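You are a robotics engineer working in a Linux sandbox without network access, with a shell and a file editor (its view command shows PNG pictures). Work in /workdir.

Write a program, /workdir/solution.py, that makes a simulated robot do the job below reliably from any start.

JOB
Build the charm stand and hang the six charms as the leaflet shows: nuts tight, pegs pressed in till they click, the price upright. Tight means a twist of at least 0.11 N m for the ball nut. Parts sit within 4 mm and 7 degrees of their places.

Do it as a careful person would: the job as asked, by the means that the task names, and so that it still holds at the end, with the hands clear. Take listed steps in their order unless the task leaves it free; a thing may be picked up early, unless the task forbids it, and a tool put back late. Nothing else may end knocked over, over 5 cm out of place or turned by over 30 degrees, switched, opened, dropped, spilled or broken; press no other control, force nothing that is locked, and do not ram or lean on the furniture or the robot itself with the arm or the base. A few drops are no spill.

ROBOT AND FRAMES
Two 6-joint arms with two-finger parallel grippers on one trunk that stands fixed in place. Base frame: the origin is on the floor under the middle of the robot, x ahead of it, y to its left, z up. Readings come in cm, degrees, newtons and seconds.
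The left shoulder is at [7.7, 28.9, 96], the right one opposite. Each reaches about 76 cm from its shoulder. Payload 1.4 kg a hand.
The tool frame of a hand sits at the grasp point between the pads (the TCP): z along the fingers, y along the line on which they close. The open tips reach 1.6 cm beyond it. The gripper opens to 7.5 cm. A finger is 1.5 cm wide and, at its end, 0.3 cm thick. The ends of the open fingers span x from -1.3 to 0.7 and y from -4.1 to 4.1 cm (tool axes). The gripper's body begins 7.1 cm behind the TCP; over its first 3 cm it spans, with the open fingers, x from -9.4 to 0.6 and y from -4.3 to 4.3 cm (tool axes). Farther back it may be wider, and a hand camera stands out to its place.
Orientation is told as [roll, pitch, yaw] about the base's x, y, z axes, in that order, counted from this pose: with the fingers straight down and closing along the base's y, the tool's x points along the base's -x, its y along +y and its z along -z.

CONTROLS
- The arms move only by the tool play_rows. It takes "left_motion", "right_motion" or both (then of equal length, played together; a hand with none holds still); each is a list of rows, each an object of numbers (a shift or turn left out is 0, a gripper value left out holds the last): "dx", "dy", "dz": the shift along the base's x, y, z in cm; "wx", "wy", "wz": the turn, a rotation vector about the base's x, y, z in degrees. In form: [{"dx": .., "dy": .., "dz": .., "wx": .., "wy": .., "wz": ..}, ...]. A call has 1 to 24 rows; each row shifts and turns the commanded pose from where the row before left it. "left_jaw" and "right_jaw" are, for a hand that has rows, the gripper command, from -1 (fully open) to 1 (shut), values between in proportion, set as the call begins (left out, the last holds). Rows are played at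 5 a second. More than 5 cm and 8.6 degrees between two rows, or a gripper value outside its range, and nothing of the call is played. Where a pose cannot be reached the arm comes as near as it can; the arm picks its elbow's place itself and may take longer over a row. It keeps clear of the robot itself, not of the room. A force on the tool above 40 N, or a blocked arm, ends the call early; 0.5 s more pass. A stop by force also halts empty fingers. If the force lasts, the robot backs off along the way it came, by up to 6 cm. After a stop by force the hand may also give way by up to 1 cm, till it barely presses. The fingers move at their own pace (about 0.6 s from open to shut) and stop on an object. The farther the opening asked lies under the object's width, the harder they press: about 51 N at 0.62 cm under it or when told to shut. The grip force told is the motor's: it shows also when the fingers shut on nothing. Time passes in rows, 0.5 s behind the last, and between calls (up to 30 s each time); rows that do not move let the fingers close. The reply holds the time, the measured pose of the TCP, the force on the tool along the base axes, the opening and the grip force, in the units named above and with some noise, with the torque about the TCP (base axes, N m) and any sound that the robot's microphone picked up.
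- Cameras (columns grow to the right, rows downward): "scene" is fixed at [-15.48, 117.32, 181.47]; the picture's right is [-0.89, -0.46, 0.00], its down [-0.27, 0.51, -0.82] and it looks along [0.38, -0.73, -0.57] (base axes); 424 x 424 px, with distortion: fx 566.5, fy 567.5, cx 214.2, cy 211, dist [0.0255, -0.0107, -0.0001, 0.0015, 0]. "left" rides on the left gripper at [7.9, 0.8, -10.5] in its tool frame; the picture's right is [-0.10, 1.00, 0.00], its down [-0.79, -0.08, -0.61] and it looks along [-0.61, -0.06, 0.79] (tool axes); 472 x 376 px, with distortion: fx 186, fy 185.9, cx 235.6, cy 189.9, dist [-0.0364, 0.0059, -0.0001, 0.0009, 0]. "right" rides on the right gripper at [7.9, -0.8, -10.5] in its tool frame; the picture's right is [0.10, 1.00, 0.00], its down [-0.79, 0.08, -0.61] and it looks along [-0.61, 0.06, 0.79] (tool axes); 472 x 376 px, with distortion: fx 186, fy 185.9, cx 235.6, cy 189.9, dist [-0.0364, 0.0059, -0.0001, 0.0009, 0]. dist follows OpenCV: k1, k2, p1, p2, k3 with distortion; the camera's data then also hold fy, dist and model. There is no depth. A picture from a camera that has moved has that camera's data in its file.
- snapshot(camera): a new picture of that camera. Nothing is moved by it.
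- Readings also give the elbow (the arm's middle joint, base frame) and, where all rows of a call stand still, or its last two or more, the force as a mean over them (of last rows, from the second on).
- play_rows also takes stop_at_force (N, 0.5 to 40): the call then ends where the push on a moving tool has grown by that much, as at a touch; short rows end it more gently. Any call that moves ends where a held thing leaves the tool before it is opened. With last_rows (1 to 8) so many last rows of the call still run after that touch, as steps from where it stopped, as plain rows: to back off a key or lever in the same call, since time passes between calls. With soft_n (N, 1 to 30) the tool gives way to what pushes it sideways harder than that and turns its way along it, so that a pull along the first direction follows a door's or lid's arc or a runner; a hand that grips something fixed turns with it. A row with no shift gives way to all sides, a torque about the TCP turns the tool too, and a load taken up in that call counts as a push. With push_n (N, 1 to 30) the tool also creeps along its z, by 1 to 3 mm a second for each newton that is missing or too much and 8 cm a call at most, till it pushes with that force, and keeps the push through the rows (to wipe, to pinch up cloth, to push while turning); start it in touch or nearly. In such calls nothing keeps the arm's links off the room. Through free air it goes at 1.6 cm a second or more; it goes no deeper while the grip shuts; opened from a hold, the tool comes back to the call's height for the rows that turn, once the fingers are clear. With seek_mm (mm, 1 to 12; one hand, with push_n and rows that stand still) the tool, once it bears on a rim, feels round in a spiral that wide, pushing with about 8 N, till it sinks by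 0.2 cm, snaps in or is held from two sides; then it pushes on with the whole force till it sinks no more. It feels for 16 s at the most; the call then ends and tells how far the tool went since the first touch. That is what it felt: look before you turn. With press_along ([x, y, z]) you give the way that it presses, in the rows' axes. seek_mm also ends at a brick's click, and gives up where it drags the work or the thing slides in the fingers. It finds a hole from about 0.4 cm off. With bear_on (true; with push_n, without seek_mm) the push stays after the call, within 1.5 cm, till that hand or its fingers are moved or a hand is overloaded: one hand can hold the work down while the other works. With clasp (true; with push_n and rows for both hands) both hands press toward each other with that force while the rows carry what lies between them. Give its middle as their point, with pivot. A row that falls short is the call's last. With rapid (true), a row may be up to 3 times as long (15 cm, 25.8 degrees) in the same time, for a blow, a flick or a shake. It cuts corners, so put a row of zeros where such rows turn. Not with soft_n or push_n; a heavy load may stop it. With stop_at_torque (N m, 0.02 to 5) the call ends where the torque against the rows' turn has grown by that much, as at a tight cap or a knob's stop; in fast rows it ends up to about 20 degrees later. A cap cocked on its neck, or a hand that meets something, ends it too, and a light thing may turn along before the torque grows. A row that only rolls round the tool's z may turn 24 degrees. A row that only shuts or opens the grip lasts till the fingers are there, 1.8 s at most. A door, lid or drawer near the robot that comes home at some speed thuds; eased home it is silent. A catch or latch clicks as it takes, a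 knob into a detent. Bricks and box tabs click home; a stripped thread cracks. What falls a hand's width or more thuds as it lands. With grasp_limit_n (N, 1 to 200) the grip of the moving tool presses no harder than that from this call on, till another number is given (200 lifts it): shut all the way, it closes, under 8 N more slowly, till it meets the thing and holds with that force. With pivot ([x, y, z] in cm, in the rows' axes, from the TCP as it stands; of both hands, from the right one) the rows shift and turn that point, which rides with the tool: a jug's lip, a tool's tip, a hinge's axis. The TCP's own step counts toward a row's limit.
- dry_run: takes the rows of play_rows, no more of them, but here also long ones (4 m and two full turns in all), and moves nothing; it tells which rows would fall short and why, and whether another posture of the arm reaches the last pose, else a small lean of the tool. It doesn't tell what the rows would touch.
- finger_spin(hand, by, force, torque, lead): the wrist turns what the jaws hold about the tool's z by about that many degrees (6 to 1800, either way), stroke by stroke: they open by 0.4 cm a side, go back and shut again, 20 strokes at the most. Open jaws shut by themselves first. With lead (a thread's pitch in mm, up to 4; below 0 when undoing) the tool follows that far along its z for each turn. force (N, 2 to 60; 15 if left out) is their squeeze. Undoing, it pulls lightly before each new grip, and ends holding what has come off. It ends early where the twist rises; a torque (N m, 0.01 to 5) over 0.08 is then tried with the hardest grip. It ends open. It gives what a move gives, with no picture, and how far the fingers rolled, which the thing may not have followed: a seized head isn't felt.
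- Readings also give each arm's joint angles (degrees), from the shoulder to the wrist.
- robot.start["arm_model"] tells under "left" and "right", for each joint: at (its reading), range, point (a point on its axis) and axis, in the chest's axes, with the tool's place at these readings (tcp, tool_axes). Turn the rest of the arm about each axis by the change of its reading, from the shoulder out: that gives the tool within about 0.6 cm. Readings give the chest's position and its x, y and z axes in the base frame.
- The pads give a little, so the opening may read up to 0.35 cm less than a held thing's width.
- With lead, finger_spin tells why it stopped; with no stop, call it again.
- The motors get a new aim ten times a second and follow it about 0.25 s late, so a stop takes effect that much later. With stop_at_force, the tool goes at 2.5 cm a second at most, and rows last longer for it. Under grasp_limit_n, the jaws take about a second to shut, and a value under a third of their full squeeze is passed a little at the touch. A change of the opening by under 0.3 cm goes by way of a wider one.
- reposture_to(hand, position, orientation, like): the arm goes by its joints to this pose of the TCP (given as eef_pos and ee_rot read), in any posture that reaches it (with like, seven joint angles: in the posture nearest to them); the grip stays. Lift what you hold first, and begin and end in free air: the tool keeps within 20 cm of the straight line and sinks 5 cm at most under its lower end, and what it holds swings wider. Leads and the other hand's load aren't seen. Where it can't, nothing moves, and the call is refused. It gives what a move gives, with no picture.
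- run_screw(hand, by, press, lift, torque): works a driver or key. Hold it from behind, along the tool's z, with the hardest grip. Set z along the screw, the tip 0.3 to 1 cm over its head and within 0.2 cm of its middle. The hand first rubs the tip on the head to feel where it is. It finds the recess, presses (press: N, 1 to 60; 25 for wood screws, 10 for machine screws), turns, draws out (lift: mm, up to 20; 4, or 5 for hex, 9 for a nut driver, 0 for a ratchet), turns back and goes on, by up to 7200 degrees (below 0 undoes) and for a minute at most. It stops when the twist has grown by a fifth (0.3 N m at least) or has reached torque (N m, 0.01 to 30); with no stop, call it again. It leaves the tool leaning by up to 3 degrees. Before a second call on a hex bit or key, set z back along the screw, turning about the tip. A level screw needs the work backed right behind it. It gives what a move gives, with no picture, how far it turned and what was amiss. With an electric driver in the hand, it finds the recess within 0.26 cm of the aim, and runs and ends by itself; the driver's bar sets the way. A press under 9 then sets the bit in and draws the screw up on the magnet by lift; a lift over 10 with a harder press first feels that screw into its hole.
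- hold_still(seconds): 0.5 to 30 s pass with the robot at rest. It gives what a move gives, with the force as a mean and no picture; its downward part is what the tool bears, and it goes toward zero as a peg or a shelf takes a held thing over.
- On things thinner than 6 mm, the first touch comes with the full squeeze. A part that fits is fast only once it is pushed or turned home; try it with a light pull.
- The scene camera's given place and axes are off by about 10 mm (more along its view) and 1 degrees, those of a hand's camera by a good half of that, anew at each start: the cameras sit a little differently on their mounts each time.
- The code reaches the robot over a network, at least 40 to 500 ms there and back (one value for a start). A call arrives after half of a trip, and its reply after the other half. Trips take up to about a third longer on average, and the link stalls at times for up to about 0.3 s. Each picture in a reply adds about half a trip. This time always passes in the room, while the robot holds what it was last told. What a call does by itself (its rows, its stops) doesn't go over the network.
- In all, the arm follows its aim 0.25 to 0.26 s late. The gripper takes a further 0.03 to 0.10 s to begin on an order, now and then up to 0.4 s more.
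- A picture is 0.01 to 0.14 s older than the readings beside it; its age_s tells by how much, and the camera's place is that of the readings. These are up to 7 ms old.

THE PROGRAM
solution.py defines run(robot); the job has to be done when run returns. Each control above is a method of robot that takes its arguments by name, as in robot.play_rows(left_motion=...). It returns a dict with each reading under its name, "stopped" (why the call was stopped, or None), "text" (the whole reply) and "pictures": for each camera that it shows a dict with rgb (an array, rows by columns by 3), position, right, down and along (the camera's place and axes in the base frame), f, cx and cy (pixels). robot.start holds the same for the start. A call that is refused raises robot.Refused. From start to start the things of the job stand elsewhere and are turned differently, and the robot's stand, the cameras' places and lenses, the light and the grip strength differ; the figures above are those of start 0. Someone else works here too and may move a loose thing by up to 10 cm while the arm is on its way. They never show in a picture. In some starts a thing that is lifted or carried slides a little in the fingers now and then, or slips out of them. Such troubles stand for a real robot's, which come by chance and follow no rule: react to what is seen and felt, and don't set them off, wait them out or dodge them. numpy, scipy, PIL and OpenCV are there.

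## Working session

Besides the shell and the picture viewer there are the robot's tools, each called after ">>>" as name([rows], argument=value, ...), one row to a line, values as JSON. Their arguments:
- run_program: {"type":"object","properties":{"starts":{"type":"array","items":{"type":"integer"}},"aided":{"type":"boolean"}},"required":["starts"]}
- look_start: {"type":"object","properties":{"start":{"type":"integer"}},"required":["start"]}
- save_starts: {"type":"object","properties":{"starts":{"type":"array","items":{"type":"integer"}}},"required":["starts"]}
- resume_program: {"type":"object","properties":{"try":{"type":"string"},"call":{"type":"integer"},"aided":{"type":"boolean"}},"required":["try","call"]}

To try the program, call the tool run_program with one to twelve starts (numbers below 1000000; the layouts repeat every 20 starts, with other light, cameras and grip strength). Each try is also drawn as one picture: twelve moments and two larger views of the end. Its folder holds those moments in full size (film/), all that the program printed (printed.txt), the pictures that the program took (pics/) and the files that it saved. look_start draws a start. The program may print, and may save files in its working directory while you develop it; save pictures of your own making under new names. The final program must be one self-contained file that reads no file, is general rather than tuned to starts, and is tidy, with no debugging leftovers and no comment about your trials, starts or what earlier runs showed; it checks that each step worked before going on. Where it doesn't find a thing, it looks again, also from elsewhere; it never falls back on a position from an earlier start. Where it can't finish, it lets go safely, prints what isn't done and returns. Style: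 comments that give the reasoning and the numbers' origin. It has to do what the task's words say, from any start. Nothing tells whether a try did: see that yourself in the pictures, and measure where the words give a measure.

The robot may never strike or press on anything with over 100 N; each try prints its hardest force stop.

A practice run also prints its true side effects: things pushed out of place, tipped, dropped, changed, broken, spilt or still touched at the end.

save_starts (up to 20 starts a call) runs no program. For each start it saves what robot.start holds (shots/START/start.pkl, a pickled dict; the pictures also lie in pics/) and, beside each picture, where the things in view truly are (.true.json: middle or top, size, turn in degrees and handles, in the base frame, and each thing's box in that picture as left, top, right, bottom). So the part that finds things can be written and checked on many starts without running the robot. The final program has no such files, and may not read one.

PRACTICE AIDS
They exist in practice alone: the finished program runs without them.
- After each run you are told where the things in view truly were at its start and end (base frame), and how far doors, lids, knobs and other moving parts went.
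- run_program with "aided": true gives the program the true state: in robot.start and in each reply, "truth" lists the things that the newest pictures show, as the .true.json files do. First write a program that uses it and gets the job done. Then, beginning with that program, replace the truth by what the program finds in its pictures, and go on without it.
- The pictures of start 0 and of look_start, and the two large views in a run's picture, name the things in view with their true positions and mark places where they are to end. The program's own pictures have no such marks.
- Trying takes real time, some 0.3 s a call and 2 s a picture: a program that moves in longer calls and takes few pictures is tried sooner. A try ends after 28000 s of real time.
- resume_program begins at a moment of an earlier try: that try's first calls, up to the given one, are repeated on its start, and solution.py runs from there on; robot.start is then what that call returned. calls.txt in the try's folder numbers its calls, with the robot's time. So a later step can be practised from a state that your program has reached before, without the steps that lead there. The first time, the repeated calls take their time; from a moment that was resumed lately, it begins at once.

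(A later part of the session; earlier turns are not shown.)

```bash
cd /workdir && cat src/00* src/10_geometry.py src/20_shapes.py src/30_parts.py 2>/dev/null
```

```text
import itertools
import math
from collections import namedtuple

import cv2
import numpy as np
from scipy.optimize import linear_sum_assignment
from scipy.sparse.csgraph import dijkstra
from scipy.spatial import ConvexHull
from scipy.spatial.transform import Rotation

cv2.setNumThreads(1)

# ---------------------------------------------------------------- geometry
# Lengths are cm and angles degrees. A pose is a 4 x 4 matrix.

X, Y, Z = np.eye(3)
DOWN = np.diag([-1.0, 1.0, -1.0])  # the tool's axes at roll = pitch = yaw = 0
HANDS = ("left", "right")
SIDE = {"left": 1, "right": -1}
OTHER = {"left": "right", "right": "left"}
TABLE = 74.0  # height of the table top, triangulated with the hand cameras


def norm(v):
    return float(np.linalg.norm(v))


def unit(v):
    v = np.asarray(v, float)
    return v / np.maximum(np.linalg.norm(v, axis=-1, keepdims=True), 1e-12)


def rot(v):
    """The turn that a rotation vector stands for."""
    return cv2.Rodrigues(np.radians(np.asarray(v, float)))[0]


def rotvec(R):
    return Rotation.from_matrix(R[:3, :3]).as_rotvec(degrees=True)


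def pose(p=(0, 0, 0), R=None):
    T = np.eye(4)
    T[:3, 3] = p
    if R is not None:
        T[:3, :3] = R
    return T


def inv(T):
    return pose(-T[:3, :3].T @ T[:3, 3], T[:3, :3].T)


def apply(T, P):
    return np.asarray(P, float) @ T[:3, :3].T + T[:3, 3]


def shifted(T, d):
    return pose(T[:3, 3] + d, T[:3, :3])


def turned(T, w, about):
    """T turned by the rotation vector w round a point."""
    R = rot(w)
    return pose(R @ (T[:3, 3] - about) + about, R @ T[:3, :3])


def between(A, B, s):
    """The pose at the share s of the straight way from A to B."""
    w = rotvec(B[:3, :3] @ A[:3, :3].T)
    return pose(A[:3, 3] + s * (B[:3, 3] - A[:3, 3]), rot(s * w) @ A[:3, :3])


def gap(A, B):
    """Distance and angle between two poses."""
    return norm(A[:3, 3] - B[:3, 3]), norm(rotvec(A[:3, :3] @ B[:3, :3].T))


def heading(T):
    return math.degrees(math.atan2(T[1, 0] - T[0, 1], T[0, 0] + T[1, 1]))


def wrap(angle, period=360.0):
    return (angle + period / 2) % period - period / 2


def flat(x, y, yaw, z=TABLE):
    return pose([x, y, z], rot([0, 0, yaw]))


def tool(p, yaw=0.0, lean=0.0, roll=0.0):
    """A tool pose whose fingers lean from straight down towards the heading yaw."""
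    return pose(p, rot([0, 0, yaw]) @ rot([0, -lean, 0]) @ DOWN @ rot([0, 0, roll]))


# ---------------------------------------------------------------- kinematics
# Link lengths and ranges are those of robot.start["arm_model"]. Its third joint
# is a dummy and is left out, so a posture has six angles.

UPPER, FORE, BEND = 26.4, 25.224, 13.76  # the elbow is straight at a reading of BEND
WRIST, HAND, CRANK = 7.4, 16.63, 4.4     # the TCP lies CRANK beside the roll axis
# The ranges that are used: the shoulder leans back only so far that the elbow stays over
# the robot's own stand, and the elbow stays short of straight.
JOINT_MIN = np.array([-85.0, -35, BEND + 8, -86, 6, -116])
JOINT_MAX = np.array([100.0, 116, 165, 86, 174, 116])


def arm_base(hand):
    return np.array([6.0, 30.0 * SIDE[hand], 96.0])


def posture(hand, T):
    """Joint angles for a tool pose, or for each of an array of them. Beyond reach the elbow is straight."""
    s = SIDE[hand]
    x, y, z, p = (np.moveaxis(T[..., :3, i], -1, 0) for i in range(4))
    w = ((p - HAND * z - CRANK * x).T - arm_base(hand)).T
    az = np.arctan2(w[1], w[0])
    ca, sa = np.cos(az), np.sin(az)
    lean = np.arctan2(z[0] * ca + z[1] * sa, -z[2])
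    side = np.arcsin(np.clip(z[1] * ca - z[0] * sa, -1, 1))
    r = np.hypot(w[0], w[1]) - 2.0 - WRIST * np.sin(lean)
    h = w[2] + WRIST * np.cos(lean)
    elbow = np.arccos(np.clip((r * r + h * h - UPPER ** 2 - FORE ** 2) / (2 * UPPER * FORE), -1, 1))
    shoulder = np.arctan2(r, h) - np.arctan2(FORE * np.sin(elbow), UPPER + FORE * np.cos(elbow))
    axis5 = np.array([np.cos(lean) * ca, np.cos(lean) * sa, np.sin(lean)])
    roll = np.arctan2((y * axis5).sum(0), -(x * axis5).sum(0))
    q = np.degrees(np.stack([-s * az, shoulder, elbow, -lean - shoulder - elbow, s * side, -s * roll], -1))
    return q + [0, 0, BEND, 180 - BEND, 90, 0]


def leeway(q):
    """How far a posture, or each of many, is from the nearest end of a joint's range."""
    return np.minimum(q - JOINT_MIN, JOINT_MAX - q).min(-1)


def chain(hand, q):
    """The tool's pose at a posture, and a point and the direction of each joint's axis."""
    s = SIDE[hand]
    lean = 180 - q[1] - q[2] - q[3]
    a, b = math.radians(q[1]), math.radians(q[1] + q[2] - BEND)
    swing = rot([0, 0, -s * q[0]])
    out, across = swing[:, 0], swing[:, 1]
    leaned = swing @ rot([0, -lean, 0])
    R = leaned @ rot([s * (q[4] - 90), 0, 0]) @ DOWN @ rot([0, 0, -s * q[5]])
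    shoulder = arm_base(hand) + 2.0 * out
    elbow = shoulder + UPPER * (math.sin(a) * out + math.cos(a) * Z)
    wrist = elbow + FORE * (math.sin(b) * out + math.cos(b) * Z)
    cross = wrist - WRIST * leaned[:, 2]
    T = pose(cross + HAND * R[:, 2] + CRANK * R[:, 0], R)
    points = np.array([arm_base(hand), shoulder, elbow, wrist, cross, cross])
    return T, points, np.array([-s * Z, across, across, across, s * leaned[:, 0], -s * R[:, 2]])


def jacobian(hand, q):
    """Shift (cm) and turn (degrees) of the tool, in base axes, per degree of each joint."""
    T, points, axes = chain(hand, q)
    return np.vstack([np.radians(np.cross(axes, T[:3, 3] - points)).T, axes.T])
# ---------------------------------------------------------------- shapes

OUTLINE, CREASE, HOLE = 0, 1, 2  # kinds of edge


class Shape:
    """A part as its edges, for the pictures, and as convex solids, for hiding and collisions."""

    def __init__(self):
        self.sharp = np.zeros((0, 16))  # point, tangent, two face normals, length, material, hole?, crease?
        self.lathes = []
        self.solids = []
        self.skin = np.zeros((0, 3))    # points all over the surface
        self.corners = np.zeros((0, 3))

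    def line(self, P, D, n1, n2, length, material, hole=False, crease=True):
        columns = [np.broadcast_to(v, P.shape) for v in (P, D, n1, n2)]
        extra = np.broadcast_to([length, material, hole, crease], (len(P), 4))
        self.sharp = np.vstack([self.sharp, np.hstack(columns + [extra])])

    def straight(self, a, b, n1, n2, material, hole=False, crease=True):
        n = int(np.clip(norm(b - a) / 0.12, 2, 70))
        s = (np.arange(n)[:, None] + 1.0) / (n + 1)
        self.line(a + s * (b - a), unit(b - a), n1, n2, norm(b - a) / n, material, hole, crease)

    def solid(self, corners, opaque=True, spacing=0.7):
        corners = np.asarray(corners, float)
        hull = ConvexHull(corners)
        middle = (corners.min(0) + corners.max(0)) / 2
        radius = np.linalg.norm(corners - middle, axis=1).max()
        self.solids.append((np.unique(hull.equations.round(4), axis=0), middle, radius, opaque))
        self.corners = np.vstack([self.corners, corners[hull.vertices]])
        points = [corners]
        for a, b, c in corners[hull.simplices]:
            n = math.ceil(max(norm(a - b), norm(b - c), norm(c - a)) / spacing)
            i, j = np.nonzero(np.add.outer(np.arange(n + 1), np.arange(n + 1)) <= n)
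            points.append(a + np.outer(i / n, b - a) + np.outer(j / n, c - a))
        points = np.vstack(points)
        first = np.unique(np.round(points / spacing), axis=0, return_index=True)[1]
        self.skin = np.vstack([self.skin, points[np.union1d(first, hull.vertices)]])
        return self

    def prism(self, outline, x0, x1, material, opaque=True):
        """An outline of (y, z) points, anticlockwise, drawn out along x."""
        pts = np.array([[0.0, y, z] for y, z in outline])
        normals = unit(np.cross(np.roll(pts, -1, 0) - pts, X))
        for a, b, n, before in zip(pts, np.roll(pts, -1, 0), normals, np.roll(normals, 1, 0)):
            self.straight(a + x0 * X, b + x0 * X, n, -X, material)
            self.straight(a + x1 * X, b + x1 * X, n, X, material)
            if np.cross(before, n)[0] > 0:
                self.straight(a + x0 * X, a + x1 * X, before, n, material, crease=before @ n < 0.5)
        return self.solid(np.vstack([pts + x0 * X, pts + x1 * X]), opaque)

    def box(self, lo, hi, material):
        corners = [(lo[1], lo[2]), (hi[1], lo[2]), (hi[1], hi[2]), (lo[1], hi[2])]
        return self.prism(corners, lo[0], hi[0], material)

    def slot(self, middle, dx, dy, material):
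        """A rectangular opening in a top face."""
        m, a, b = np.asarray(middle, float), X * dx / 2, Y * dy / 2
        for out, along in ((a, b), (-a, b), (b, a), (-b, a)):
            self.straight(m + out - along, m + out + along, Z, unit(out), material, hole=True)
        return self

    def bore(self, middle, normal, radius, material):
        """A round opening in a face."""
        out, along = circle(normal, 20)
        self.line(np.asarray(middle) + radius * out, along, normal, out, math.pi * radius / 10, material, hole=True)
        return self

    def lathe(self, origin, axis, profile, material, ends=(True, True)):
        """A convex turned piece; the profile is (height, radius) points along the axis.

        An end that is False joins another piece and has no rim of its own."""
        origin, profile = np.asarray(origin, float), np.asarray(profile, float)
        out, along = circle(axis, 28)
        steps = np.diff(profile, axis=0)
        slopes = np.vstack([[-1, 0], unit(steps[:, ::-1] * [-1, 1]), [1, 0]])
        rims = [ends[0]] + [True] * (len(profile) - 2) + [ends[1]]
        for (h, r), a, b, rim in zip(profile, slopes, slopes[1:], rims):
            if rim:
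                self.line(origin + h * axis + r * out, along, a[0] * axis + a[1] * out, b[0] * axis + b[1] * out,
                          math.pi * r / 14, material, crease=False)
        rows = []
        for start, step, slope in zip(profile, steps, slopes[1:]):
            n = max(1, round(norm(step) / 0.12))
            rows += [[*(start + step * (i + 0.5) / n), *slope, norm(step) / n] for i in range(n)]
        self.lathes.append((origin, axis, np.array(rows), material))
        return self.solid(np.vstack([origin + h * axis + r * circle(axis, 8)[0] for h, r in profile]))

    def edges(self, eye):
        """Rows of point, tangent, outward direction, length, material and kind, as seen from eye."""
        S = self.sharp
        view = unit(eye - S[:, :3])
        a, b = (S[:, 6:9] * view).sum(1), (S[:, 9:12] * view).sum(1)
        hole = S[:, 14] > 0
        outline = ~hole & (a * b < 0)
        crease = ~hole & (np.minimum(a, b) > 0.15) & (S[:, 15] > 0)
        keep = outline | crease | (hole & (a > 0.15))
        out = np.where(outline[:, None], S[:, 6:9] * np.abs(b)[:, None] + S[:, 9:12] * np.abs(a)[:, None],
                       S[:, 9:12] - S[:, 6:9] * crease[:, None])
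        kind = np.where(hole, HOLE, np.where(outline, OUTLINE, CREASE))
        found = [np.column_stack([S[:, :6], unit(out), S[:, 12:14], kind])[keep]]
        for origin, axis, rows, material in self.lathes:
            height = (eye - origin) @ axis
            u = eye - origin - height * axis
            h, r, nh, nr, length = rows.T
            cos = (nr * r - nh * (height - h)) / np.maximum(nr * norm(u), 1e-9)
            seen = np.abs(cos) < 0.98
            u = unit(u)
            v = np.cross(axis, u)
            h, r, nh, nr, length, cos = (c[seen, None] for c in (h, r, nh, nr, length, cos))
            for sign in (1, -1):
                radial = cos * u + sign * np.sqrt(1 - cos ** 2) * v
                found.append(np.hstack([origin + h * axis + r * radial, nr * axis - nh * radial,
                                        nh * axis + nr * radial, length, 0 * h + material, 0 * h + OUTLINE]))
        return np.vstack(found)


def circle(axis, n):
    """n directions round an axis, and the tangents there."""
    u = unit(np.cross(axis, Y if abs(axis[1]) < 0.9 else X))
    v = np.cross(axis, u)
    t = np.arange(n)[:, None] * 2 * math.pi / n
    return np.cos(t) * u + np.sin(t) * v, np.cos(t) * v - np.sin(t) * u


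def cuboid(lo, hi):
    return np.array(list(itertools.product(*zip(lo, hi))), float)


def blocked(eye, P, planes, grow):
    """Which of the sight lines from eye to the points P pass through a convex solid."""
    way = P - eye
    slope = way @ planes[:, :3].T
    depth = planes[:, :3] @ eye + planes[:, 3] - grow
    t = -depth / np.where(np.abs(slope) < 1e-9, 1e-9, slope)
    enter = np.where(slope <= -1e-9, t, 0.0).max(1)
    leave = np.where(slope > -1e-9, t, np.inf).min(1)
    return np.maximum(enter, 0) < np.minimum(leave, 1 - 0.1 / np.linalg.norm(way, axis=1))


# ---------------------------------------------------------------- the kit
# The sizes come from fitting these shapes to close pictures of the parts. A part's x
# points to the back of the stand, its y to the left as seen from the front, its z up.

# A material's colour is (log R/G, log G/B) relative to the table's, how far that may stray
# along and across its hue, and the range of its lightness (log G) relative to the table's.
COLOURS = {
    "walnut": (0.26, 0.20, 0.13, 0.055, -1.9, -0.40),
    "oak": (0.18, 0.27, 0.11, 0.040, -1.6, 0.25),
    "birch": (0.125, 0.225, 0.10, 0.040, -1.3, 0.25),
    "teal": (-0.52, 0.07, 0.25, 0.090, -1.2, 0.30),
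    "star": (0.21, 0.95, 0.48, 0.110, -1.3, 0.30),
    "flower": (0.44, -0.08, 0.20, 0.085, -1.5, 0.10),
    "cloud": (-0.28, -0.35, 0.27, 0.110, -1.7, 0.10),
    "butterfly": (0.31, -0.36, 0.24, 0.110, -2.0, -0.20),
    "tree": (-0.28, 0.56, 0.30, 0.120, -1.5, 0.10),
    "house": (0.78, 0.21, 0.32, 0.090, -2.0, -0.30),
    "black": (0.03, 0.04, 0.20, 0.130, -4.0, -0.90),
    "white": (0.03, 0.05, 0.14, 0.070, -3.0, 0.60),
    "steel": (0.01, 0.01, 0.16, 0.090, -3.0, 0.60),
}
M = {name: i for i, name in enumerate(COLOURS)}
PALETTE = np.array(list(COLOURS.values()), np.float32)
CHARMS = ("star", "flower", "cloud", "butterfly", "tree", "house")  # the leaflet's order, from the left

PLINTH_TOP, POST_X, POST_Y, SLOT_X, SLOT_DEPTH = 1.8, 2.2, 14.2, -3.43, 1.1
TENON, POST, STUD = 1.6, 12.5, 3.3            # lengths of a post's three pieces
RAIL_HEIGHT, PEG_PITCH, PEG_Z, DOWEL_Y = 2.4, 4.6, 1.3, 4.6
PIN, PEG_END = 1.15, -4.85                    # a peg's ends, from its shoulder
DOWEL, HEADER_HEIGHT, RING = 1.5, 4.5, 1.4    # RING is the outer radius of a charm's ring
RING_HEIGHT = {"star": 5.6, "flower": 5.6, "cloud": 4.8, "butterfly": 5.5, "tree": 5.5, "house": 5.5}
CHARM_SLOTS = [(x, y) for x in (-9.0, 0.0, 9.0) for y in (2.8, -2.8)]
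WEIGHT = {"post": 0.45, "rail": 0.9, "header": 0.35, "price": 0.1}  # newtons, from the arm's sag


def kind_of(name):
    return "charm" if name in CHARMS else name.split()[0]


def peg_y(i):
    return (2.5 - i) * PEG_PITCH


def lobes(circles, middle):
    """The outline of overlapping (y, z, radius) circles, all round a point within them."""
    t = np.radians(np.arange(0, 360, 10))
    rays = np.column_stack([np.cos(t), np.sin(t)])
    c = np.array(circles)
    along = rays @ (c[:, :2] - middle).T
    square = along ** 2 - ((c[:, :2] - middle) ** 2).sum(1) + c[:, 2] ** 2
    return middle + rays * np.where(square > 0, along + np.sqrt(np.abs(square)), 0).max(1)[:, None]


def mirrored(half):
    """A whole outline from its side with y > 0, given from the bottom to the apex."""
    return half + [(-y, z) for y, z in half[-2::-1]]


def charm_outlines():
    fifths = np.radians(np.arange(90, 450, 36))
    star = [(r * math.cos(t), -3.48 + r * math.sin(t)) for t, r in zip(fifths, itertools.cycle((1.68, 0.75)))]
    petals = [(1.05 * math.cos(t), -3.45 + 1.05 * math.sin(t), 0.6) for t in fifths[::2]]
    wings = [(s * y, z, r) for s in (1, -1) for y, z, r in ((0.78, -2.7, 0.82), (0.65, -4.15, 0.65))]
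    puffs = [(0.9, -3.4, 0.7), (-0.9, -3.4, 0.7), (0, -2.7, 0.9), (0, -3.4, 0.7)]
    return {"star": star,
            "flower": lobes(petals + [(0, -3.45, 0.9)], np.array([0, -3.45])),
            "cloud": lobes(puffs, np.array([0, -3.2])),
            "butterfly": lobes(wings + [(0, -3.3, 0.8)], np.array([0, -3.3])),
            "tree": mirrored([(1.6, -4.8), (0.75, -3.6), (1.2, -3.6), (0, -1.8)]),
            "house": mirrored([(1.25, -4.8), (1.25, -3.4), (1.6, -3.4), (0, -1.8)])}


def kit_shapes():
    walnut, oak, birch = M["walnut"], M["oak"], M["birch"]
    origin = np.zeros(3)
    plinth = Shape().box((-5, -16.2, 0), (5, 16.2, PLINTH_TOP), walnut).slot((SLOT_X, 0, PLINTH_TOP), 0.6, 6.13, walnut)
    rail = Shape().box((-0.9, -16, 0), (0.9, 16, RAIL_HEIGHT), oak)
    header = Shape().box((-0.5, -6.2, 0), (0.5, 6.2, HEADER_HEIGHT), M["teal"])
    for s in (1, -1):
        plinth.slot((POST_X, s * POST_Y, PLINTH_TOP), 1.23, 1.23, walnut)
        rail.bore((0, s * POST_Y, RAIL_HEIGHT), Z, 0.32, oak).bore((0, s * DOWEL_Y, RAIL_HEIGHT), Z, 0.31, oak)
        header.lathe((0, s * DOWEL_Y, 0), Z, [(-DOWEL, 0.28), (0, 0.28)], walnut, (True, False))
    for i in range(6):
        rail.bore((-0.9, peg_y(i), PEG_Z), -X, 0.3, oak)
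    post = Shape().box((-0.9, -0.9, 0), (0.9, 0.9, POST), M["white"]).box((-0.57, -0.57, -TENON), (0.57, 0.57, 0), oak)
    post.lathe(origin, Z, [(POST, 0.28), (POST + STUD, 0.28)], M["steel"], (False, True))
    peg = Shape().lathe(origin, X, [(0, 0.28), (PIN - 0.1, 0.28), (PIN, 0.2)], walnut, (False, True))
    peg.lathe(origin, X, [(-3.0, 0.44), (0, 0.44)], walnut, (False, True))
    peg.lathe(origin, X, [(PEG_END, 0.47), (-4.5, 0.7), (-4.1, 0.7), (-3.0, 0.44)], walnut, (True, False))
    ball = [(1.1 + 1.3 * math.sin(a), 1.3 * math.cos(a)) for a in np.radians(np.linspace(-57.8, 67.4, 8))]
    charm_rack = Shape().box((-11, -5.5, 0), (11, 5.5, 2.0), birch)
    for x, y in CHARM_SLOTS:
        charm_rack.slot((x, y, 2.0), 1.0, 3.5, birch)
    shapes = {"plinth": plinth, "rail": rail, "header": header, "post": post, "peg": peg, "charm rack": charm_rack,
              "nut": Shape().lathe(origin, Z, ball, walnut),
              "price": Shape().box((-0.25, -3, 0), (0.25, 3, 4.8), M["black"]),
              "kit rack": Shape().box((-2, -6.4, 0), (18.5, 6.4, 2.4), birch),
              "peg rack": Shape().box((-1.23, -12.5, 0), (1.23, 12.5, 1.35), birch)}
    hoop = circle(X, 10)[0] * RING
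    for name, outline in charm_outlines().items():
        shapes[name] = Shape().prism(outline, -0.4, 0.4, M[name], opaque=False)
        shapes[name].solid(cuboid((-0.4, -0.6, -4.0), (0.4, 0.6, -2.9)))
        shapes[name].solid(np.vstack([hoop - 0.12 * X, hoop + 0.12 * X]), opaque=False)
    return shapes


# What each rack holds, and where. The charms' slots are told apart by colour.
RACKS = {"kit rack": {"price": (0, 0, 1.3), "header": (8, 0, 2.4), "post 0": (16.5, 3.5, 2.4), "post 1": (16.5, -3.5, 2.4)},
         "peg rack": {f"peg {i}": (2.19, (2.5 - i) * 4.2, 1.86) for i in range(6)}}

# A finger's two edges that stand out against the room in its own camera's picture, from
# the tip back, with y counted outward from the pad.
FINGER_OUTER = [(0.67, 0.12, 1.67), (0.67, 0.43, 0.01), (0.73, 0.67, -1.49), (0.74, 1.63, -3.79)]
FINGER_INNER = [(-0.33, 0.02, 1.78), (-1.79, 0.0, 0.13), (-4.1, 0.16, -2.49)]


def finger_shape(s):
    """The finger on the side s of the tool's y: a triangular plate that thins towards its tip."""
    def layers(*rows):
        return [(x, s * y, z) for z, back, inner, outer in rows for x in (back, 0.7) for y in (inner, outer)]

    shape = Shape().solid(layers((1.7, -0.4, 0, 0.2), (-1.5, -3.25, 0.05, 0.75)), spacing=0.45)
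    shape.solid(layers((-1.5, -3.25, 0.05, 0.75), (-3, -4.9, 0.15, 1.4)))
    shape.solid(layers((-3, -4.9, 0.15, 1.4), (-4.5, -9.4, 0.2, 2.3), (-6, -9.4, 0.2, 2.6)), spacing=1.0)
    for edge, out in ((FINGER_OUTER, s * Y), (FINGER_INNER, -s * Y)):
        points = np.array(edge) * [1, s, 1]
            shape.straight(a, b, out + 3 * X - 3 * Z, out - 3 * X + 3 * Z, M["black"])
    return shape


def palm_shape():
    """The gripper's slides and motor, and the hand camera on its stalk."""
    ring = circle(Z, 10)[0] * 3.0 - CRANK * X
    shape = Shape().solid(cuboid((-9.4, -4.6, -8.3), (0.6, 4.6, -5.8)), spacing=1.1)
    shape.solid(np.vstack([ring - 8.3 * Z, ring - 20 * Z]), spacing=1.4)
    shape.solid(cuboid((6.8, -2.0, -12.6), (9.6, 2.0, -9.7)), opaque=False, spacing=1.1)
    return shape.solid(cuboid((-1.5, -1, -11.6), (6.8, 1, -10.6)), opaque=False, spacing=1.1)
```

```bash
cd /workdir && cat src/40_vision.py src/45_finding.py
```

```text
# ---------------------------------------------------------------- pictures


def sample(image, uv):
    count = uv.size // 2
    grid = np.zeros((count // 512 + 1, 512, 2), np.float32)  # remap takes no long rows
    grid.reshape(-1, 2)[:count] = uv.reshape(-1, 2)
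    values = cv2.remap(image, grid, None, cv2.INTER_LINEAR, borderMode=cv2.BORDER_REPLICATE)
    return values.reshape(-1, *image.shape[2:])[:count].reshape(uv.shape[:-1] + image.shape[2:])


def likeness(tint, colour):
    """From 0 to 1: how well tints (two log ratios and lightness) fit rows of the palette."""
    u, v, along, across, darkest, lightest = np.moveaxis(colour, -1, 0)
    size = np.hypot(u, v)
    a = ((tint[..., 0] * u + tint[..., 1] * v) / size - size) / along
    b = (tint[..., 0] * v - tint[..., 1] * u) / (size * across)
    c = np.maximum(np.maximum(darkest - tint[..., 2], tint[..., 2] - lightest), 0) / 0.12
    a *= a
    return np.exp(-0.5 * (a * a + b * b + c * c))


class Picture:
    """A hand camera's picture with its lens."""

    def __init__(self, data, hand):
        self.hand = hand
        self.rgb = np.asarray(data["rgb"], np.float32) / 255
        self.size = np.array(self.rgb.shape[1::-1])
        self.f = np.array([data["f"], data.get("fy", data["f"])])
        self.centre = np.array([data["cx"], data["cy"]])
        self.dist = np.array(data.get("dist", np.zeros(5)), float)
        log = np.log(cv2.GaussianBlur(self.rgb, (0, 0), 0.8) + 0.02)
        self.tint = np.dstack([log[..., 0] - log[..., 1], log[..., 1] - log[..., 2], log[..., 1]])
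        self.maps = {}

    def project(self, Q):
        depth = np.maximum(Q[..., 2], 0.1)
        x, y = Q[..., 0] / depth, Q[..., 1] / depth
        r = np.minimum(x * x + y * y, 4)
        k1, k2, p1, p2 = self.dist[:4]
        k = 1 + r * (k1 + k2 * r)
        uv = np.stack([x * k + 2 * p1 * x * y + p2 * (r + 2 * x * x), y * k + p1 * (r + 2 * y * y) + 2 * p2 * x * y], -1)
        return uv * self.f + self.centre

    def within(self, Q, uv, margin=4):
        return (Q[..., 2] > 2) & (uv > margin).all(-1) & (uv < self.size - 1 - margin).all(-1)

    def map(self, material):
        if material not in self.maps:
            self.maps[material] = likeness(self.tint, PALETTE[material]).astype(np.float32)
        return self.maps[material]

    def lookup(self, Q, material):
        """The likeness to a material at points in the camera's frame; 0 outside the picture."""
        uv = self.project(Q)
        return sample(self.map(material), uv) * self.within(Q, uv, 0)

    def rate(self, probes, poses):
        """For each pose in the camera's frame: the material inside an outline, less that outside it."""
        points = np.einsum("kij,nj->kni", poses[:, :3, :3], probes[:, :6].reshape(-1, 3)) + poses[:, None, :3, 3]
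        points = points.reshape(len(poses), -1, 2, 3).astype(np.float32)
        total = np.zeros(len(poses))
        for material in np.unique(probes[:, 6]).astype(int):
            found = self.lookup(points[:, probes[:, 6] == material], material)
            total += (found[..., 0] * (1 - found[..., 1])).sum(1)
        return total / len(probes)

    def steps(self, marks, uv, normal, reach):
        """Looks across each edge, reach pixels either way, for the step of colour that it should make.

        Returns each pixel's exact offset and score, and whether the edge can be seen where it should be."""
        t = np.arange(-reach - 2, reach + 3.0)
        path = uv[:, None] + t[:, None] * normal[:, None]
        side = 0.8 * normal[:, None, ::-1] * [1, -1]
        rgb = (sample(self.rgb, path) + sample(self.rgb, path + side) + sample(self.rgb, path - side)) / 3
        tint = sample(self.tint, path)
        material, kind = marks[:, 10].astype(int), marks[:, 11, None]
        like = likeness(tint, PALETTE[material][:, None])
        inside, outside = like[:, :-4], like[:, 4:]
        step = rgb[:, 2:] - rgb[:, :-2]
        size = np.linalg.norm(step, axis=2)
        before, at, after = size[:, :-2], size[:, 1:-1], size[:, 2:]
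        peak = (at > before) & (at >= after)
        offset = t[2:-2] + np.where(peak, (before - after) / np.minimum(2 * (before - 2 * at + after), -1e-6), 0)
        pale = (material >= M["white"])[:, None]  # as pale as the room, so anything may lie beyond
        fitting = np.select([kind == HOLE, kind == CREASE, pale],
                            [(0.2 + 0.8 * outside) * (step[:, 1:-1].sum(2) > 0), 0.5 * inside * outside, 0.1 + 0.9 * inside],
                            (0.05 + 0.95 * inside) * (1 - 0.9 * outside))
        middle = [reach, reach + 4]
        dark = likeness(tint[:, middle], PALETTE[M["black"]]).min(1) > 0.5
        blends = (like[:, middle].min(1) > 0.4) & (kind[:, 0] == OUTLINE) & (~pale[:, 0] | (at[:, reach] < 0.03))
        return offset, peak * fitting * at ** 2 / (at ** 2 + 0.05 ** 2), ~dark & ~blends

    def match(self, marks, uv, normal, spread):
        """Each edge's likeliest offset within about spread pixels, its weight, and whether it can be seen."""
        offset, score, visible = self.steps(marks, uv, normal, int(2.5 * spread.max()) + 1)
        score = score * np.exp(-0.5 * (offset / spread[:, None]) ** 2)
        best = np.arange(len(score)), score.argmax(1)
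        return offset[best], score[best] ** 2 / (score.sum(1) + 0.05), visible


# ---------------------------------------------------------------- the estimate
# The readings are off by degrees, but mostly through a constant offset in each joint. One
# Kalman filter holds those offsets, the cameras' seats and the pose of each thing, and is
# corrected by the things' edges in every picture. So a held part and its hole are always
# placed by the same measure.

SLACK = np.array([0.1, 0.1, 0.1, 0.2, 0.2, 0.2])  # what constant offsets leave unexplained at the tool
ON_TABLE = np.array([1.0, 1.0, 0, 0, 0, 2.5])            # the ways in which a thing slides, per cm
IN_FINGERS = np.array([0.15, 0.02, 0.15, 0.4, 2.0, 0.4])  # and how a part settles in a grip, in the tool's axes
JOINT_OFFSETS = np.array([1.0, 2.0, 2.0, 3.5, 2.5, 4.0])


def twist(d):
    return pose(d[:3], rot(d[3:]))


def twists(d):
    poses = np.tile(np.eye(4), (len(d), 1, 1))
    poses[:, :3, :3] = Rotation.from_rotvec(d[:, 3:], degrees=True).as_matrix()
    poses[:, :3, 3] = d[:, :3]
    return poses


def carry(T):
    """Turns a small shift and turn of a frame into those of the frame in which T is its pose."""
    R, (x, y, z) = T[:3, :3], np.radians(T[:3, 3])
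    A = np.zeros((6, 6))
    A[:3, :3] = A[3:, 3:] = R
    A[:3, 3:] = np.array([[0, -z, y], [z, 0, -x], [-y, x, 0]]) @ R
    return A


class Frame:
    """A thing, hand or camera, with its pose in its parent's frame."""

    def __init__(self, name, shape=None, parent=None, local=None):
        self.name, self.shape, self.parent = name, shape, parent
        self.local = np.eye(4) if local is None else local
        self.rows = None       # its six places in the filter
        self.seen = 0          # edge points that the last picture could show
        self.agreement = 0.0   # the share of them that were where they should be

    @property
    def pose(self):
        return self.local if self.parent is None else self.parent.pose @ self.local

    def under(self, other):
        return self is other or (self.parent is not None and self.parent.under(other))

    def response(self, n):
        """How it moves, in its own axes, with each of the filter's n numbers."""
        J = np.zeros((6, n)) if self.parent is None else carry(inv(self.local)) @ self.parent.response(n)
        if self.rows is not None:
            J[:, self.rows] += np.eye(6)
        return J

    def nudge(self, d):
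        self.local = self.local @ twist(d)


class Joints(Frame):
    """The end of an arm: its joint readings plus their offsets."""

    def __init__(self, hand):
        super().__init__(hand + " joints")
        self.hand, self.q, self.offset = hand, np.zeros(6), np.zeros(6)

    def read(self, q):
        self.q = q
        self.local = chain(self.hand, q + self.offset)[0]

    def response(self, n):
        J = np.zeros((6, n))
        J[:, self.rows] = np.kron(np.eye(2), self.local[:3, :3].T) @ jacobian(self.hand, self.q + self.offset)
        return J

    def nudge(self, d):
        self.offset = self.offset + d
        self.read(self.q)


class Scene:
    """All that is known about where things are."""

    def __init__(self, mounts):
        self.shapes = kit_shapes()
        self.frames, self.things, self.lost = [], {}, {}
        self.cov = np.zeros((0, 0))
        self.white = {}
        self.random = np.random.default_rng(0)
        self.joints, self.tools, self.eyes, self.fingers = {}, {}, {}, {}
        palm = palm_shape()
        for hand in HANDS:
            self.joints[hand] = self.track(Joints(hand), JOINT_OFFSETS)
            self.tools[hand] = self.track(Frame(hand, palm, self.joints[hand]), SLACK)
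            self.eyes[hand] = self.track(Frame(hand + " camera", None, self.tools[hand], mounts[hand]),
                                         [0.5, 0.5, 0.8, 0.6, 0.6, 0.6])
            self.fingers[hand] = [Frame(hand + " finger", finger_shape(s), self.tools[hand]) for s in (1, -1)]

    def __getitem__(self, name):
        return self.things[name]

    def track(self, frame, spread):
        frame.rows = slice(len(self.cov), len(self.cov) + 6)
        self.cov = np.pad(self.cov, (0, 6))
        self.frames.append(frame)
        self.doubt(frame, spread)
        return frame

    def doubt(self, frame, spread):
        self.cov[frame.rows, frame.rows] += np.diag(np.square(spread))

    def put(self, name, parent, local, spread):
        """Enters a thing, or gives it a new parent and pose."""
        if name not in self.things:
            shape = self.shapes.get(name) or self.shapes[name.split()[0]]
            self.things[name] = self.lost.pop(name, None) or self.track(Frame(name, shape), np.zeros(6))
        thing = self.things[name]
        thing.parent, thing.local = parent, local.copy()
        self.cov[thing.rows] = self.cov[:, thing.rows] = 0
        self.doubt(thing, spread)
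        return thing

    def forget(self, name):
        for thing in self.family(self[name]):
            self.lost[thing.name] = self.things.pop(thing.name)

    def read(self, hand, q, width):
        """Takes new readings. The unexplained part of the error fades as the arm moves on."""
        joints, tool_frame = self.joints[hand], self.tools[hand]
        moved = norm(q - joints.q)
        keep = math.exp(-moved / 60 - 0.05 * min(moved, 1))
        joints.read(q)
        tool_frame.local = between(np.eye(4), tool_frame.local, keep)
        self.cov[tool_frame.rows] *= keep
        self.cov[:, tool_frame.rows] *= keep
        self.doubt(tool_frame, SLACK * math.sqrt(1 - keep ** 2))
        self.doubt(joints, np.full(6, 0.004 * math.sqrt(moved)))
        for s, finger in zip((1, -1), self.fingers[hand]):
            finger.local = pose(s * width / 2 * Y)

    def relative(self, frame, other):
        """How frame moves against other, in other's axes, with each of the filter's numbers."""
        n = len(self.cov)
        return carry(inv(other.pose) @ frame.pose) @ frame.response(n) - other.response(n)

    def uncertainty(self, frame, other, point=(0, 0, 0)):
        """Standard deviations, along frame's axes, of its point against other."""
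        J = carry(pose(-np.asarray(point, float))) @ self.relative(other, frame)
        return np.sqrt(np.diag(J @ self.cov @ J.T))

    def bodies(self):
        return [*self.things.values(), *self.tools.values(), *self.fingers["left"], *self.fingers["right"]]

    def balance(self, pic):
        """Takes out the camera's colour cast, which the table in its first picture gives."""
        if pic.hand not in self.white:
            grid = np.stack(np.meshgrid(np.arange(30.0, 70), np.arange(-35.0, 35), [TABLE]), -1).reshape(-1, 3)
            Q = apply(inv(self.eyes[pic.hand].pose), grid)
            uv = pic.project(Q)
            tints = sample(pic.tint, uv[pic.within(Q, uv)][None])[0]
            self.white[pic.hand] = np.median(tints[tints[:, 2] > np.percentile(tints[:, 2], 55)], axis=0)
        pic.tint -= self.white[pic.hand]

    def marks(self, pic, things):
        """Points about 3 pixels apart on the visible edges: rows as from Shape.edges, and whose they are."""
        camera = self.eyes[pic.hand].pose
        to_camera = inv(camera)
        rows, points = [np.zeros((0, 13))], [np.zeros((0, 3))]
        for i, thing in enumerate(things):
            T = to_camera @ thing.pose
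            E = thing.shape.edges(inv(T)[:3, 3])
            Q = apply(T, E[:, :3])
            uv = pic.project(Q)
            length = np.linalg.norm(pic.project(Q + 0.01 * E[:, 3:6] @ T[:3, :3].T) - uv, axis=1) * 100 * E[:, 9]
            keep = pic.within(Q, uv) & (np.diff(np.floor(np.cumsum(np.minimum(length, 3)) / 3), prepend=0) > 0)
            rows.append(np.column_stack([E[keep], np.full(keep.sum(), i)]))
            points.append(Q[keep])
        rows, points = np.vstack(rows), np.vstack(points)
        rays, free = unit(points), np.ones(len(rows), bool)
        for body in self.bodies():
            T = to_camera @ body.pose
            back = inv(T)
            own = np.array([thing is body for thing in things])[rows[:, 12].astype(int)]
            gripper = body.name not in self.things
            for planes, middle, radius, opaque in body.shape.solids:
                middle = apply(T, middle)
                near = free & (np.linalg.norm(np.cross(rays, middle), axis=1) < radius + 0.3) & ~(own & gripper)
                if opaque and near.any():
                    # The gripper is taken a little larger, so that its edges aren't mistaken for a part's.
                    free[near] = ~blocked(back[:3, 3], apply(back, points[near]), planes, 0.15 if gripper else -0.02)
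        return rows[free]

    def linearise(self, pic, things, marks):
        """Where the marks fall in the picture, their normals, their depth and their response.

        That is given both to a move in the camera's axes and to each of the filter's numbers."""
        eye = self.eyes[pic.hand]
        to_camera = inv(eye.pose)
        owner = marks[:, 12].astype(int)
        T = np.array([to_camera @ thing.pose for thing in things])[owner]
        Q, tangent, out = np.einsum("nij,nkj->kni", T[:, :3, :3], marks[:, :9].reshape(-1, 3, 3))
        Q = Q + T[:, :3, 3]
        uv = pic.project(Q)
        lens = np.stack([(pic.project(Q + 0.01 * axis) - uv) * 100 for axis in np.eye(3)], -1)
        normal = unit(np.einsum("nij,nj->ni", lens, tangent)[:, ::-1] * [1, -1])
        G = np.einsum("ni,nij->nj", normal, lens)
        sign = np.where((G * out).sum(1) < 0, -1, 1)[:, None]
        G = sign * np.hstack([G, np.radians(np.cross(Q, G))])
        J = np.zeros((len(marks), len(self.cov)))
        for i in np.unique(owner):
            J[owner == i] = G[owner == i] @ self.relative(things[i], eye)
        return uv, normal * sign, Q[:, 2], G, J

    def correct(self, J, offset, weight, moved):
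        """One step of the iterated filter; moved is how far the earlier steps went."""
        used = np.nonzero(J.any(0))[0]
        J, cov = J[:, used], self.cov[:, used]
        information = J.T @ (J * weight[:, None])
        gain = np.linalg.solve(np.eye(len(used)) + cov[used] @ information, cov.T).T
        total = gain @ (J.T @ (weight * offset) + information @ moved[used])
        for frame in self.frames:
            frame.nudge((total - moved)[frame.rows])
        gained = gain @ information @ cov.T
        return total, (gained + gained.T) / 2

    def anneal(self, score, G, cov):
        """The offsets, by a move with that covariance, which put most marks on steps; and their log odds."""
        count, reach = len(G), score.shape[1] // 2
        A = G @ np.linalg.cholesky(cov + 1e-9 * np.eye(6))
        moves = self.random.normal(size=(700, 6)) * np.linspace(0, 1.6, 700)[:, None]
        for blur in (4.0, 2.6, 1.7, 1.1, 1.0):
            table = np.minimum(cv2.filter2D(score, -1, np.exp(-0.5 * (np.arange(-9.0, 10) / blur) ** 2)[None]), 1)
            columns = np.clip(np.rint(moves @ A.T).astype(int) + reach, 0, 2 * reach)
            odds = table[np.arange(count), columns].sum(1) * 0.6 / (1 + count / 120) - 0.5 * (moves ** 2).sum(1)
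            best = moves[np.argsort(-odds)[:15]]
            # Steps that move the marks by about the blur, and so go far along what few marks fix.
            stride = np.linalg.cholesky(np.linalg.inv(np.eye(6) + A.T @ A * 6 / (count * blur ** 2)))
            moves = np.vstack([best, np.repeat(best, 20, 0) + self.random.normal(size=(300, 6)) @ stride.T])
        return A @ best[0], odds.max()

    def surprise(self, thing):
        """The covariance of what may happen to a thing unannounced: a push, or a slide in the fingers."""
        if thing.parent in self.tools.values():
            A = carry(inv(thing.local)) * IN_FINGERS * 5
        else:
            A = np.diag(ON_TABLE * 0.7 * (thing.parent is None))
        return A @ A.T

    def catch(self, pic, things, marks):
        """Brings the estimate near enough for a narrow search, the best seen things first.

        Each move is tried on a whole thing's edges, so that no edge is taken for its neighbour."""
        eye, owner = self.eyes[pic.hand], marks[:, 12].astype(int)
        families = [np.array([other.under(thing) for other in things])[owner] for thing in things]
        moved, told = np.zeros(len(self.cov)), np.zeros_like(self.cov)
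        for thing, family in sorted(zip(things, families), key=lambda pair: -pair[1].sum()):
            own = marks[family][::max(1, math.ceil(family.sum() / 160))]
            if len(own) < 8 or thing.rows is None:
                continue
            uv, normal, _, G, J = self.linearise(pic, things, own)
            R, extra = self.relative(thing, eye), self.surprise(thing)
            covs = [R @ self.cov @ R.T, R @ self.cov @ R.T + R[:, thing.rows] @ extra @ R[:, thing.rows].T]
            reach = 2.2 * math.sqrt(((G @ covs[1]) * G).sum(1).max())
            if reach < 3:
                continue
            score = pic.steps(own, uv, normal, int(min(reach + 4, 45)))[1]
            offset, odds = self.anneal(score, G, covs[0])
            if extra.any():
                other, other_odds = self.anneal(score, G, covs[1])
                if other_odds > odds + 4:
                    log("   surprise", thing.name, odds, other_odds, np.abs(other).max())  #D
                    self.cov[thing.rows, thing.rows] += extra
                    offset = other
            hits = pic.match(own, uv + offset[:, None] * normal, normal, np.full(len(own), 1.5))[1]
            step, gained = self.correct(J, offset, hits * (hits.mean() > 0.15) * 8 / (8 + len(own)), 0 * moved)
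            moved, told = moved + step, told + gained
            self.cov -= gained
        self.cov += told
        return moved

    def fit(self, pic, things):
        """Draws the estimate onto the picture, first by a wide search and then by a narrow one."""
        for thing in things:
            thing.seen, thing.agreement = 0, 0.0
        moved = self.catch(pic, things, self.marks(pic, things)) if things else None
        marks = self.marks(pic, things) if things else []
        if len(marks) < 8:
            return
        owner = marks[:, 12].astype(int)
        # The errors along one thing's edges go together, so many points count for less each.
        crowd = 1 + np.bincount(owner)[owner] / 30
        for spread in (2.2, 1.6, 1.2, 1.0):
            uv, normal, depth, _, J = self.linearise(pic, things, marks)
            offset, weight, visible = pic.match(marks, uv, normal, np.full(len(marks), spread))
            variance = (0.3 ** 2 + (0.02 * pic.f[0] / depth) ** 2 + 0.1 * (spread - 1) ** 2) * crowd
            moved, gained = self.correct(J, offset, weight / variance, moved)
        self.cov -= gained
        telling = visible & (marks[:, 11] == OUTLINE)
        for i, thing in enumerate(things):
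            own = telling & (owner == i)
            thing.seen = int(own.sum())
            thing.agreement = float((weight[own] > 0.2).mean()) if thing.seen else 0.0

    def probes(self, pic, things, frame, margin, most=70, eye=None):
        """Pairs of points just inside and outside the coloured outlines, in frame's axes.

        With eye, a point in those axes, they are all taken, not only those that pic should show."""
        if eye is None:
            marks = self.marks(pic, things)
        rows = []
        for i, thing in enumerate(things):
            T = inv(frame.pose) @ thing.pose
            E = marks[marks[:, 12] == i] if eye is None else thing.shape.edges(apply(inv(T), eye))
            E = E[(E[:, 11] == OUTLINE) & (E[:, 10] < M["white"])]
            P, out = apply(T, E[:, :3]), E[:, 6:9] @ T[:3, :3].T
            rows.append(np.column_stack([P - min(margin, 0.45) * out, P + margin * out, E[:, 10], E[:, 9]]))
        rows = np.vstack(rows)
        if len(rows) > most:
            share = np.cumsum(np.ones(len(rows)) if eye is None else rows[:, 7])
            rows = rows[np.searchsorted(share, (np.arange(most) + 0.5) * share[-1] / most)]
        return rows

    def climb(self, pic, probes, start, spread, rounds=4, tries=200):
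        """A random search for the best pose near start, in ever smaller steps."""
        for i in range(rounds):
            steps = self.random.normal(size=(tries, 6)) * spread * 0.55 ** i
            steps[0] = 0
            poses = start @ twists(steps)
            rating = pic.rate(probes, poses)
            start = poses[rating.argmax()]
        return start, rating.max()

    def aim(self, pic, things):
        """Turns a camera whose direction is still vague until the known things fall into place."""
        eye = self.eyes[pic.hand]
        probes = self.probes(pic, things, eye, 0.8, 120)
        if len(probes) > 20:
            turn = self.climb(pic, probes, np.eye(4), [0, 0, 0, 4, 4, 3], 4, 700)[0]
            marks = self.marks(pic, things)
            uv, normal, _, _, J = self.linearise(pic, things, marks)
            points = np.array([apply(turn @ inv(eye.pose) @ things[int(m[12])].pose, m[:3]) for m in marks])
            offset = ((pic.project(points) - uv) * normal).sum(1)
            self.cov -= self.correct(J, offset, np.full(len(marks), 0.3 / len(marks)), np.zeros(len(self.cov)))[1]

    def seat(self, pic):
        """Finds how the camera sits on its hand from where the open fingers show."""
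        eye, fingers = self.eyes[pic.hand], self.fingers[pic.hand]
        probes = self.probes(pic, fingers, eye, 0.25, 80)
        eye.local = eye.local @ inv(self.climb(pic, probes, np.eye(4), [0.6, 0.6, 0.9, 0, 0, 0], 5, 400)[0])
        self.fit(pic, fingers)
        return min(finger.agreement for finger in fingers) > 0.6

    def family(self, thing):
        return [other for other in self.things.values() if other.under(thing)]

    def search(self, pic, things, places, headings):
        """The best pose on the table for things[0] and what it carries, and its rating."""
        camera = self.eyes[pic.hand].pose
        to_camera = inv(camera)
        found = []
        for angle in headings:
            eye = rot([0, 0, -angle]) @ (camera[:3, 3] - places.mean(0))
            probes = self.probes(pic, things, things[0], 1.0, 40, eye)
            poses = np.tile(flat(0, 0, angle), (len(places), 1, 1))
            poses[:, :3, 3] = places
            rating = pic.rate(probes, to_camera @ poses)
            found += [(rating[i], poses[i]) for i in np.argsort(-rating)[:2]]
        best = None, 0.0
        for _, T in sorted(found, key=lambda f: -f[0])[:6]:
            probes = self.probes(pic, things, things[0], 0.5, 90, apply(inv(T), camera[:3, 3]))
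            T, rating = self.climb(pic, probes, to_camera @ T, [0.7, 0.7, 0, 0, 0, 3 * (len(headings) > 1)], 3, 80)
            best = max(best, (camera @ T, rating), key=lambda f: f[1])
        return best


# ---------------------------------------------------------------- finding things

LOOSE = ("plinth", "kit rack", "peg rack", "rail", "charm rack", "nut 0", "nut 1")
IN_RACK = np.array([0.03, 0.03, 0.02, 0.4, 0.4, 0.7])


def table_grid(step, x=(14, 80), y=(-72, 48)):
    return np.stack(np.meshgrid(np.arange(*x, step), np.arange(*y, step), [TABLE]), -1).reshape(-1, 3)


class Kit(Scene):
    """The scene, with ways to find the kit in it and to keep up with it."""

    def __init__(self, mounts):
        super().__init__(mounts)
        self.slot_colours = np.zeros((6, 6))

    def clearance(self, points, but=(), things=None):
        """About how far points are from the nearest known thing."""
        least = np.full(len(points), np.inf)
        for thing in things or self.things.values():
            if not any(thing.under(other) for other in but):
                local = apply(inv(thing.pose), points)
                for planes, *_ in thing.shape.solids:
                    least = np.minimum(least, (local @ planes[:, :3].T + planes[:, 3]).max(1))
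        return least

    def colour_at(self, pic, points, material):
        return pic.lookup(apply(inv(self.eyes[pic.hand].pose), points)[None], material)[0]

    def charm_colours(self, pic, rack):
        """How much of each charm's colour shows over each slot of the rack at that pose."""
        spots = np.array([[(x - 0.2, y + dy, z) for dy in (-0.8, -0.4, 0, 0.4, 0.8) for z in (2.2, 2.6, 3.0)]
                          for x, y in CHARM_SLOTS]).reshape(-1, 3)
        return np.array([self.colour_at(pic, apply(rack, spots), M[name]).reshape(6, -1).mean(1) for name in CHARMS])

    def sort_charms(self, pic):
        rack = self["charm rack"]
        self.slot_colours += self.charm_colours(pic, rack.pose)
        for name, slot in zip(CHARMS, linear_sum_assignment(-self.slot_colours)[1]):
            place = pose([*CHARM_SLOTS[slot], RING_HEIGHT[name]])
            if name not in self.things or gap(self[name].local, place)[0] > 2:
                self.put(name, rack, place, IN_RACK * [4, 3, 2, 3, 5, 3])

    def darkness(self, pic, thing, T):
        """How much darker the thing's openings are than the wood round them, were it at T."""
        S = thing.shape.sharp[thing.shape.sharp[:, 14] > 0]
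        Q = apply(inv(self.eyes[pic.hand].pose) @ T, np.stack([S[:, :3] - 0.3 * S[:, 9:12], S[:, :3] + 0.5 * S[:, 9:12]]))
        uv = pic.project(Q)
        light = sample(pic.tint, uv)[..., 2]
        return float((np.clip(light[1] - light[0], -0.4, 0.4) * pic.within(Q, uv).all(0) * S[:, 12]).sum())

    def discover(self, pic, name):
        """Looks all over the table for a thing that isn't known yet."""
        nut = name.startswith("nut")
        thing = Frame(name, self.shapes["nut" if nut else name])
        held = [Frame(part, self.shapes[part.split()[0]], thing, pose(p)) for part, p in RACKS.get(name, {}).items()]
        places = table_grid(0.6 if nut else 1.0)
        material = int(thing.shape.sharp[0, 13])
        coloured = np.max([self.colour_at(pic, places + [dx, 0, 1.5], material) for dx in (0, 3 * (name in RACKS))], 0)
        places = places[coloured > 0.25]
        places = places[self.clearance(places + Z) > 1.0]
        if not len(places):
            return False
        # The kit faces the robot, more or less; only the plinth is alike enough to lie either way round.
        T, rating = self.search(pic, [thing] + held, places, [0] if nut else np.arange(-75, 76, 6))
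        log("   search", name, round(rating, 2), T is not None and T[:2, 3])  #D
        if rating < (0.6 if nut else 0.4):
            return False
        if name == "kit rack":
            board = apply(T, [(7.5, y, z) for y in np.arange(-5, 6) for z in (3.2, 6.2)])
            if self.colour_at(pic, board, M["teal"]).mean() < 0.4:
                return False
        if name == "charm rack" and (self.charm_colours(pic, T).max(1) > 0.1).sum() < 3:
            return False
        thing = self.put(name, None, flat(*T[:2, 3], heading(T)), ON_TABLE * [3, 3, 0, 0, 0, 0 if nut else 2])
        for part in held:
            self.put(part.name, thing, part.local, IN_RACK * ([6, 1, 1, 0, 1, 1] if name == "peg rack" else 1))
        return True
```

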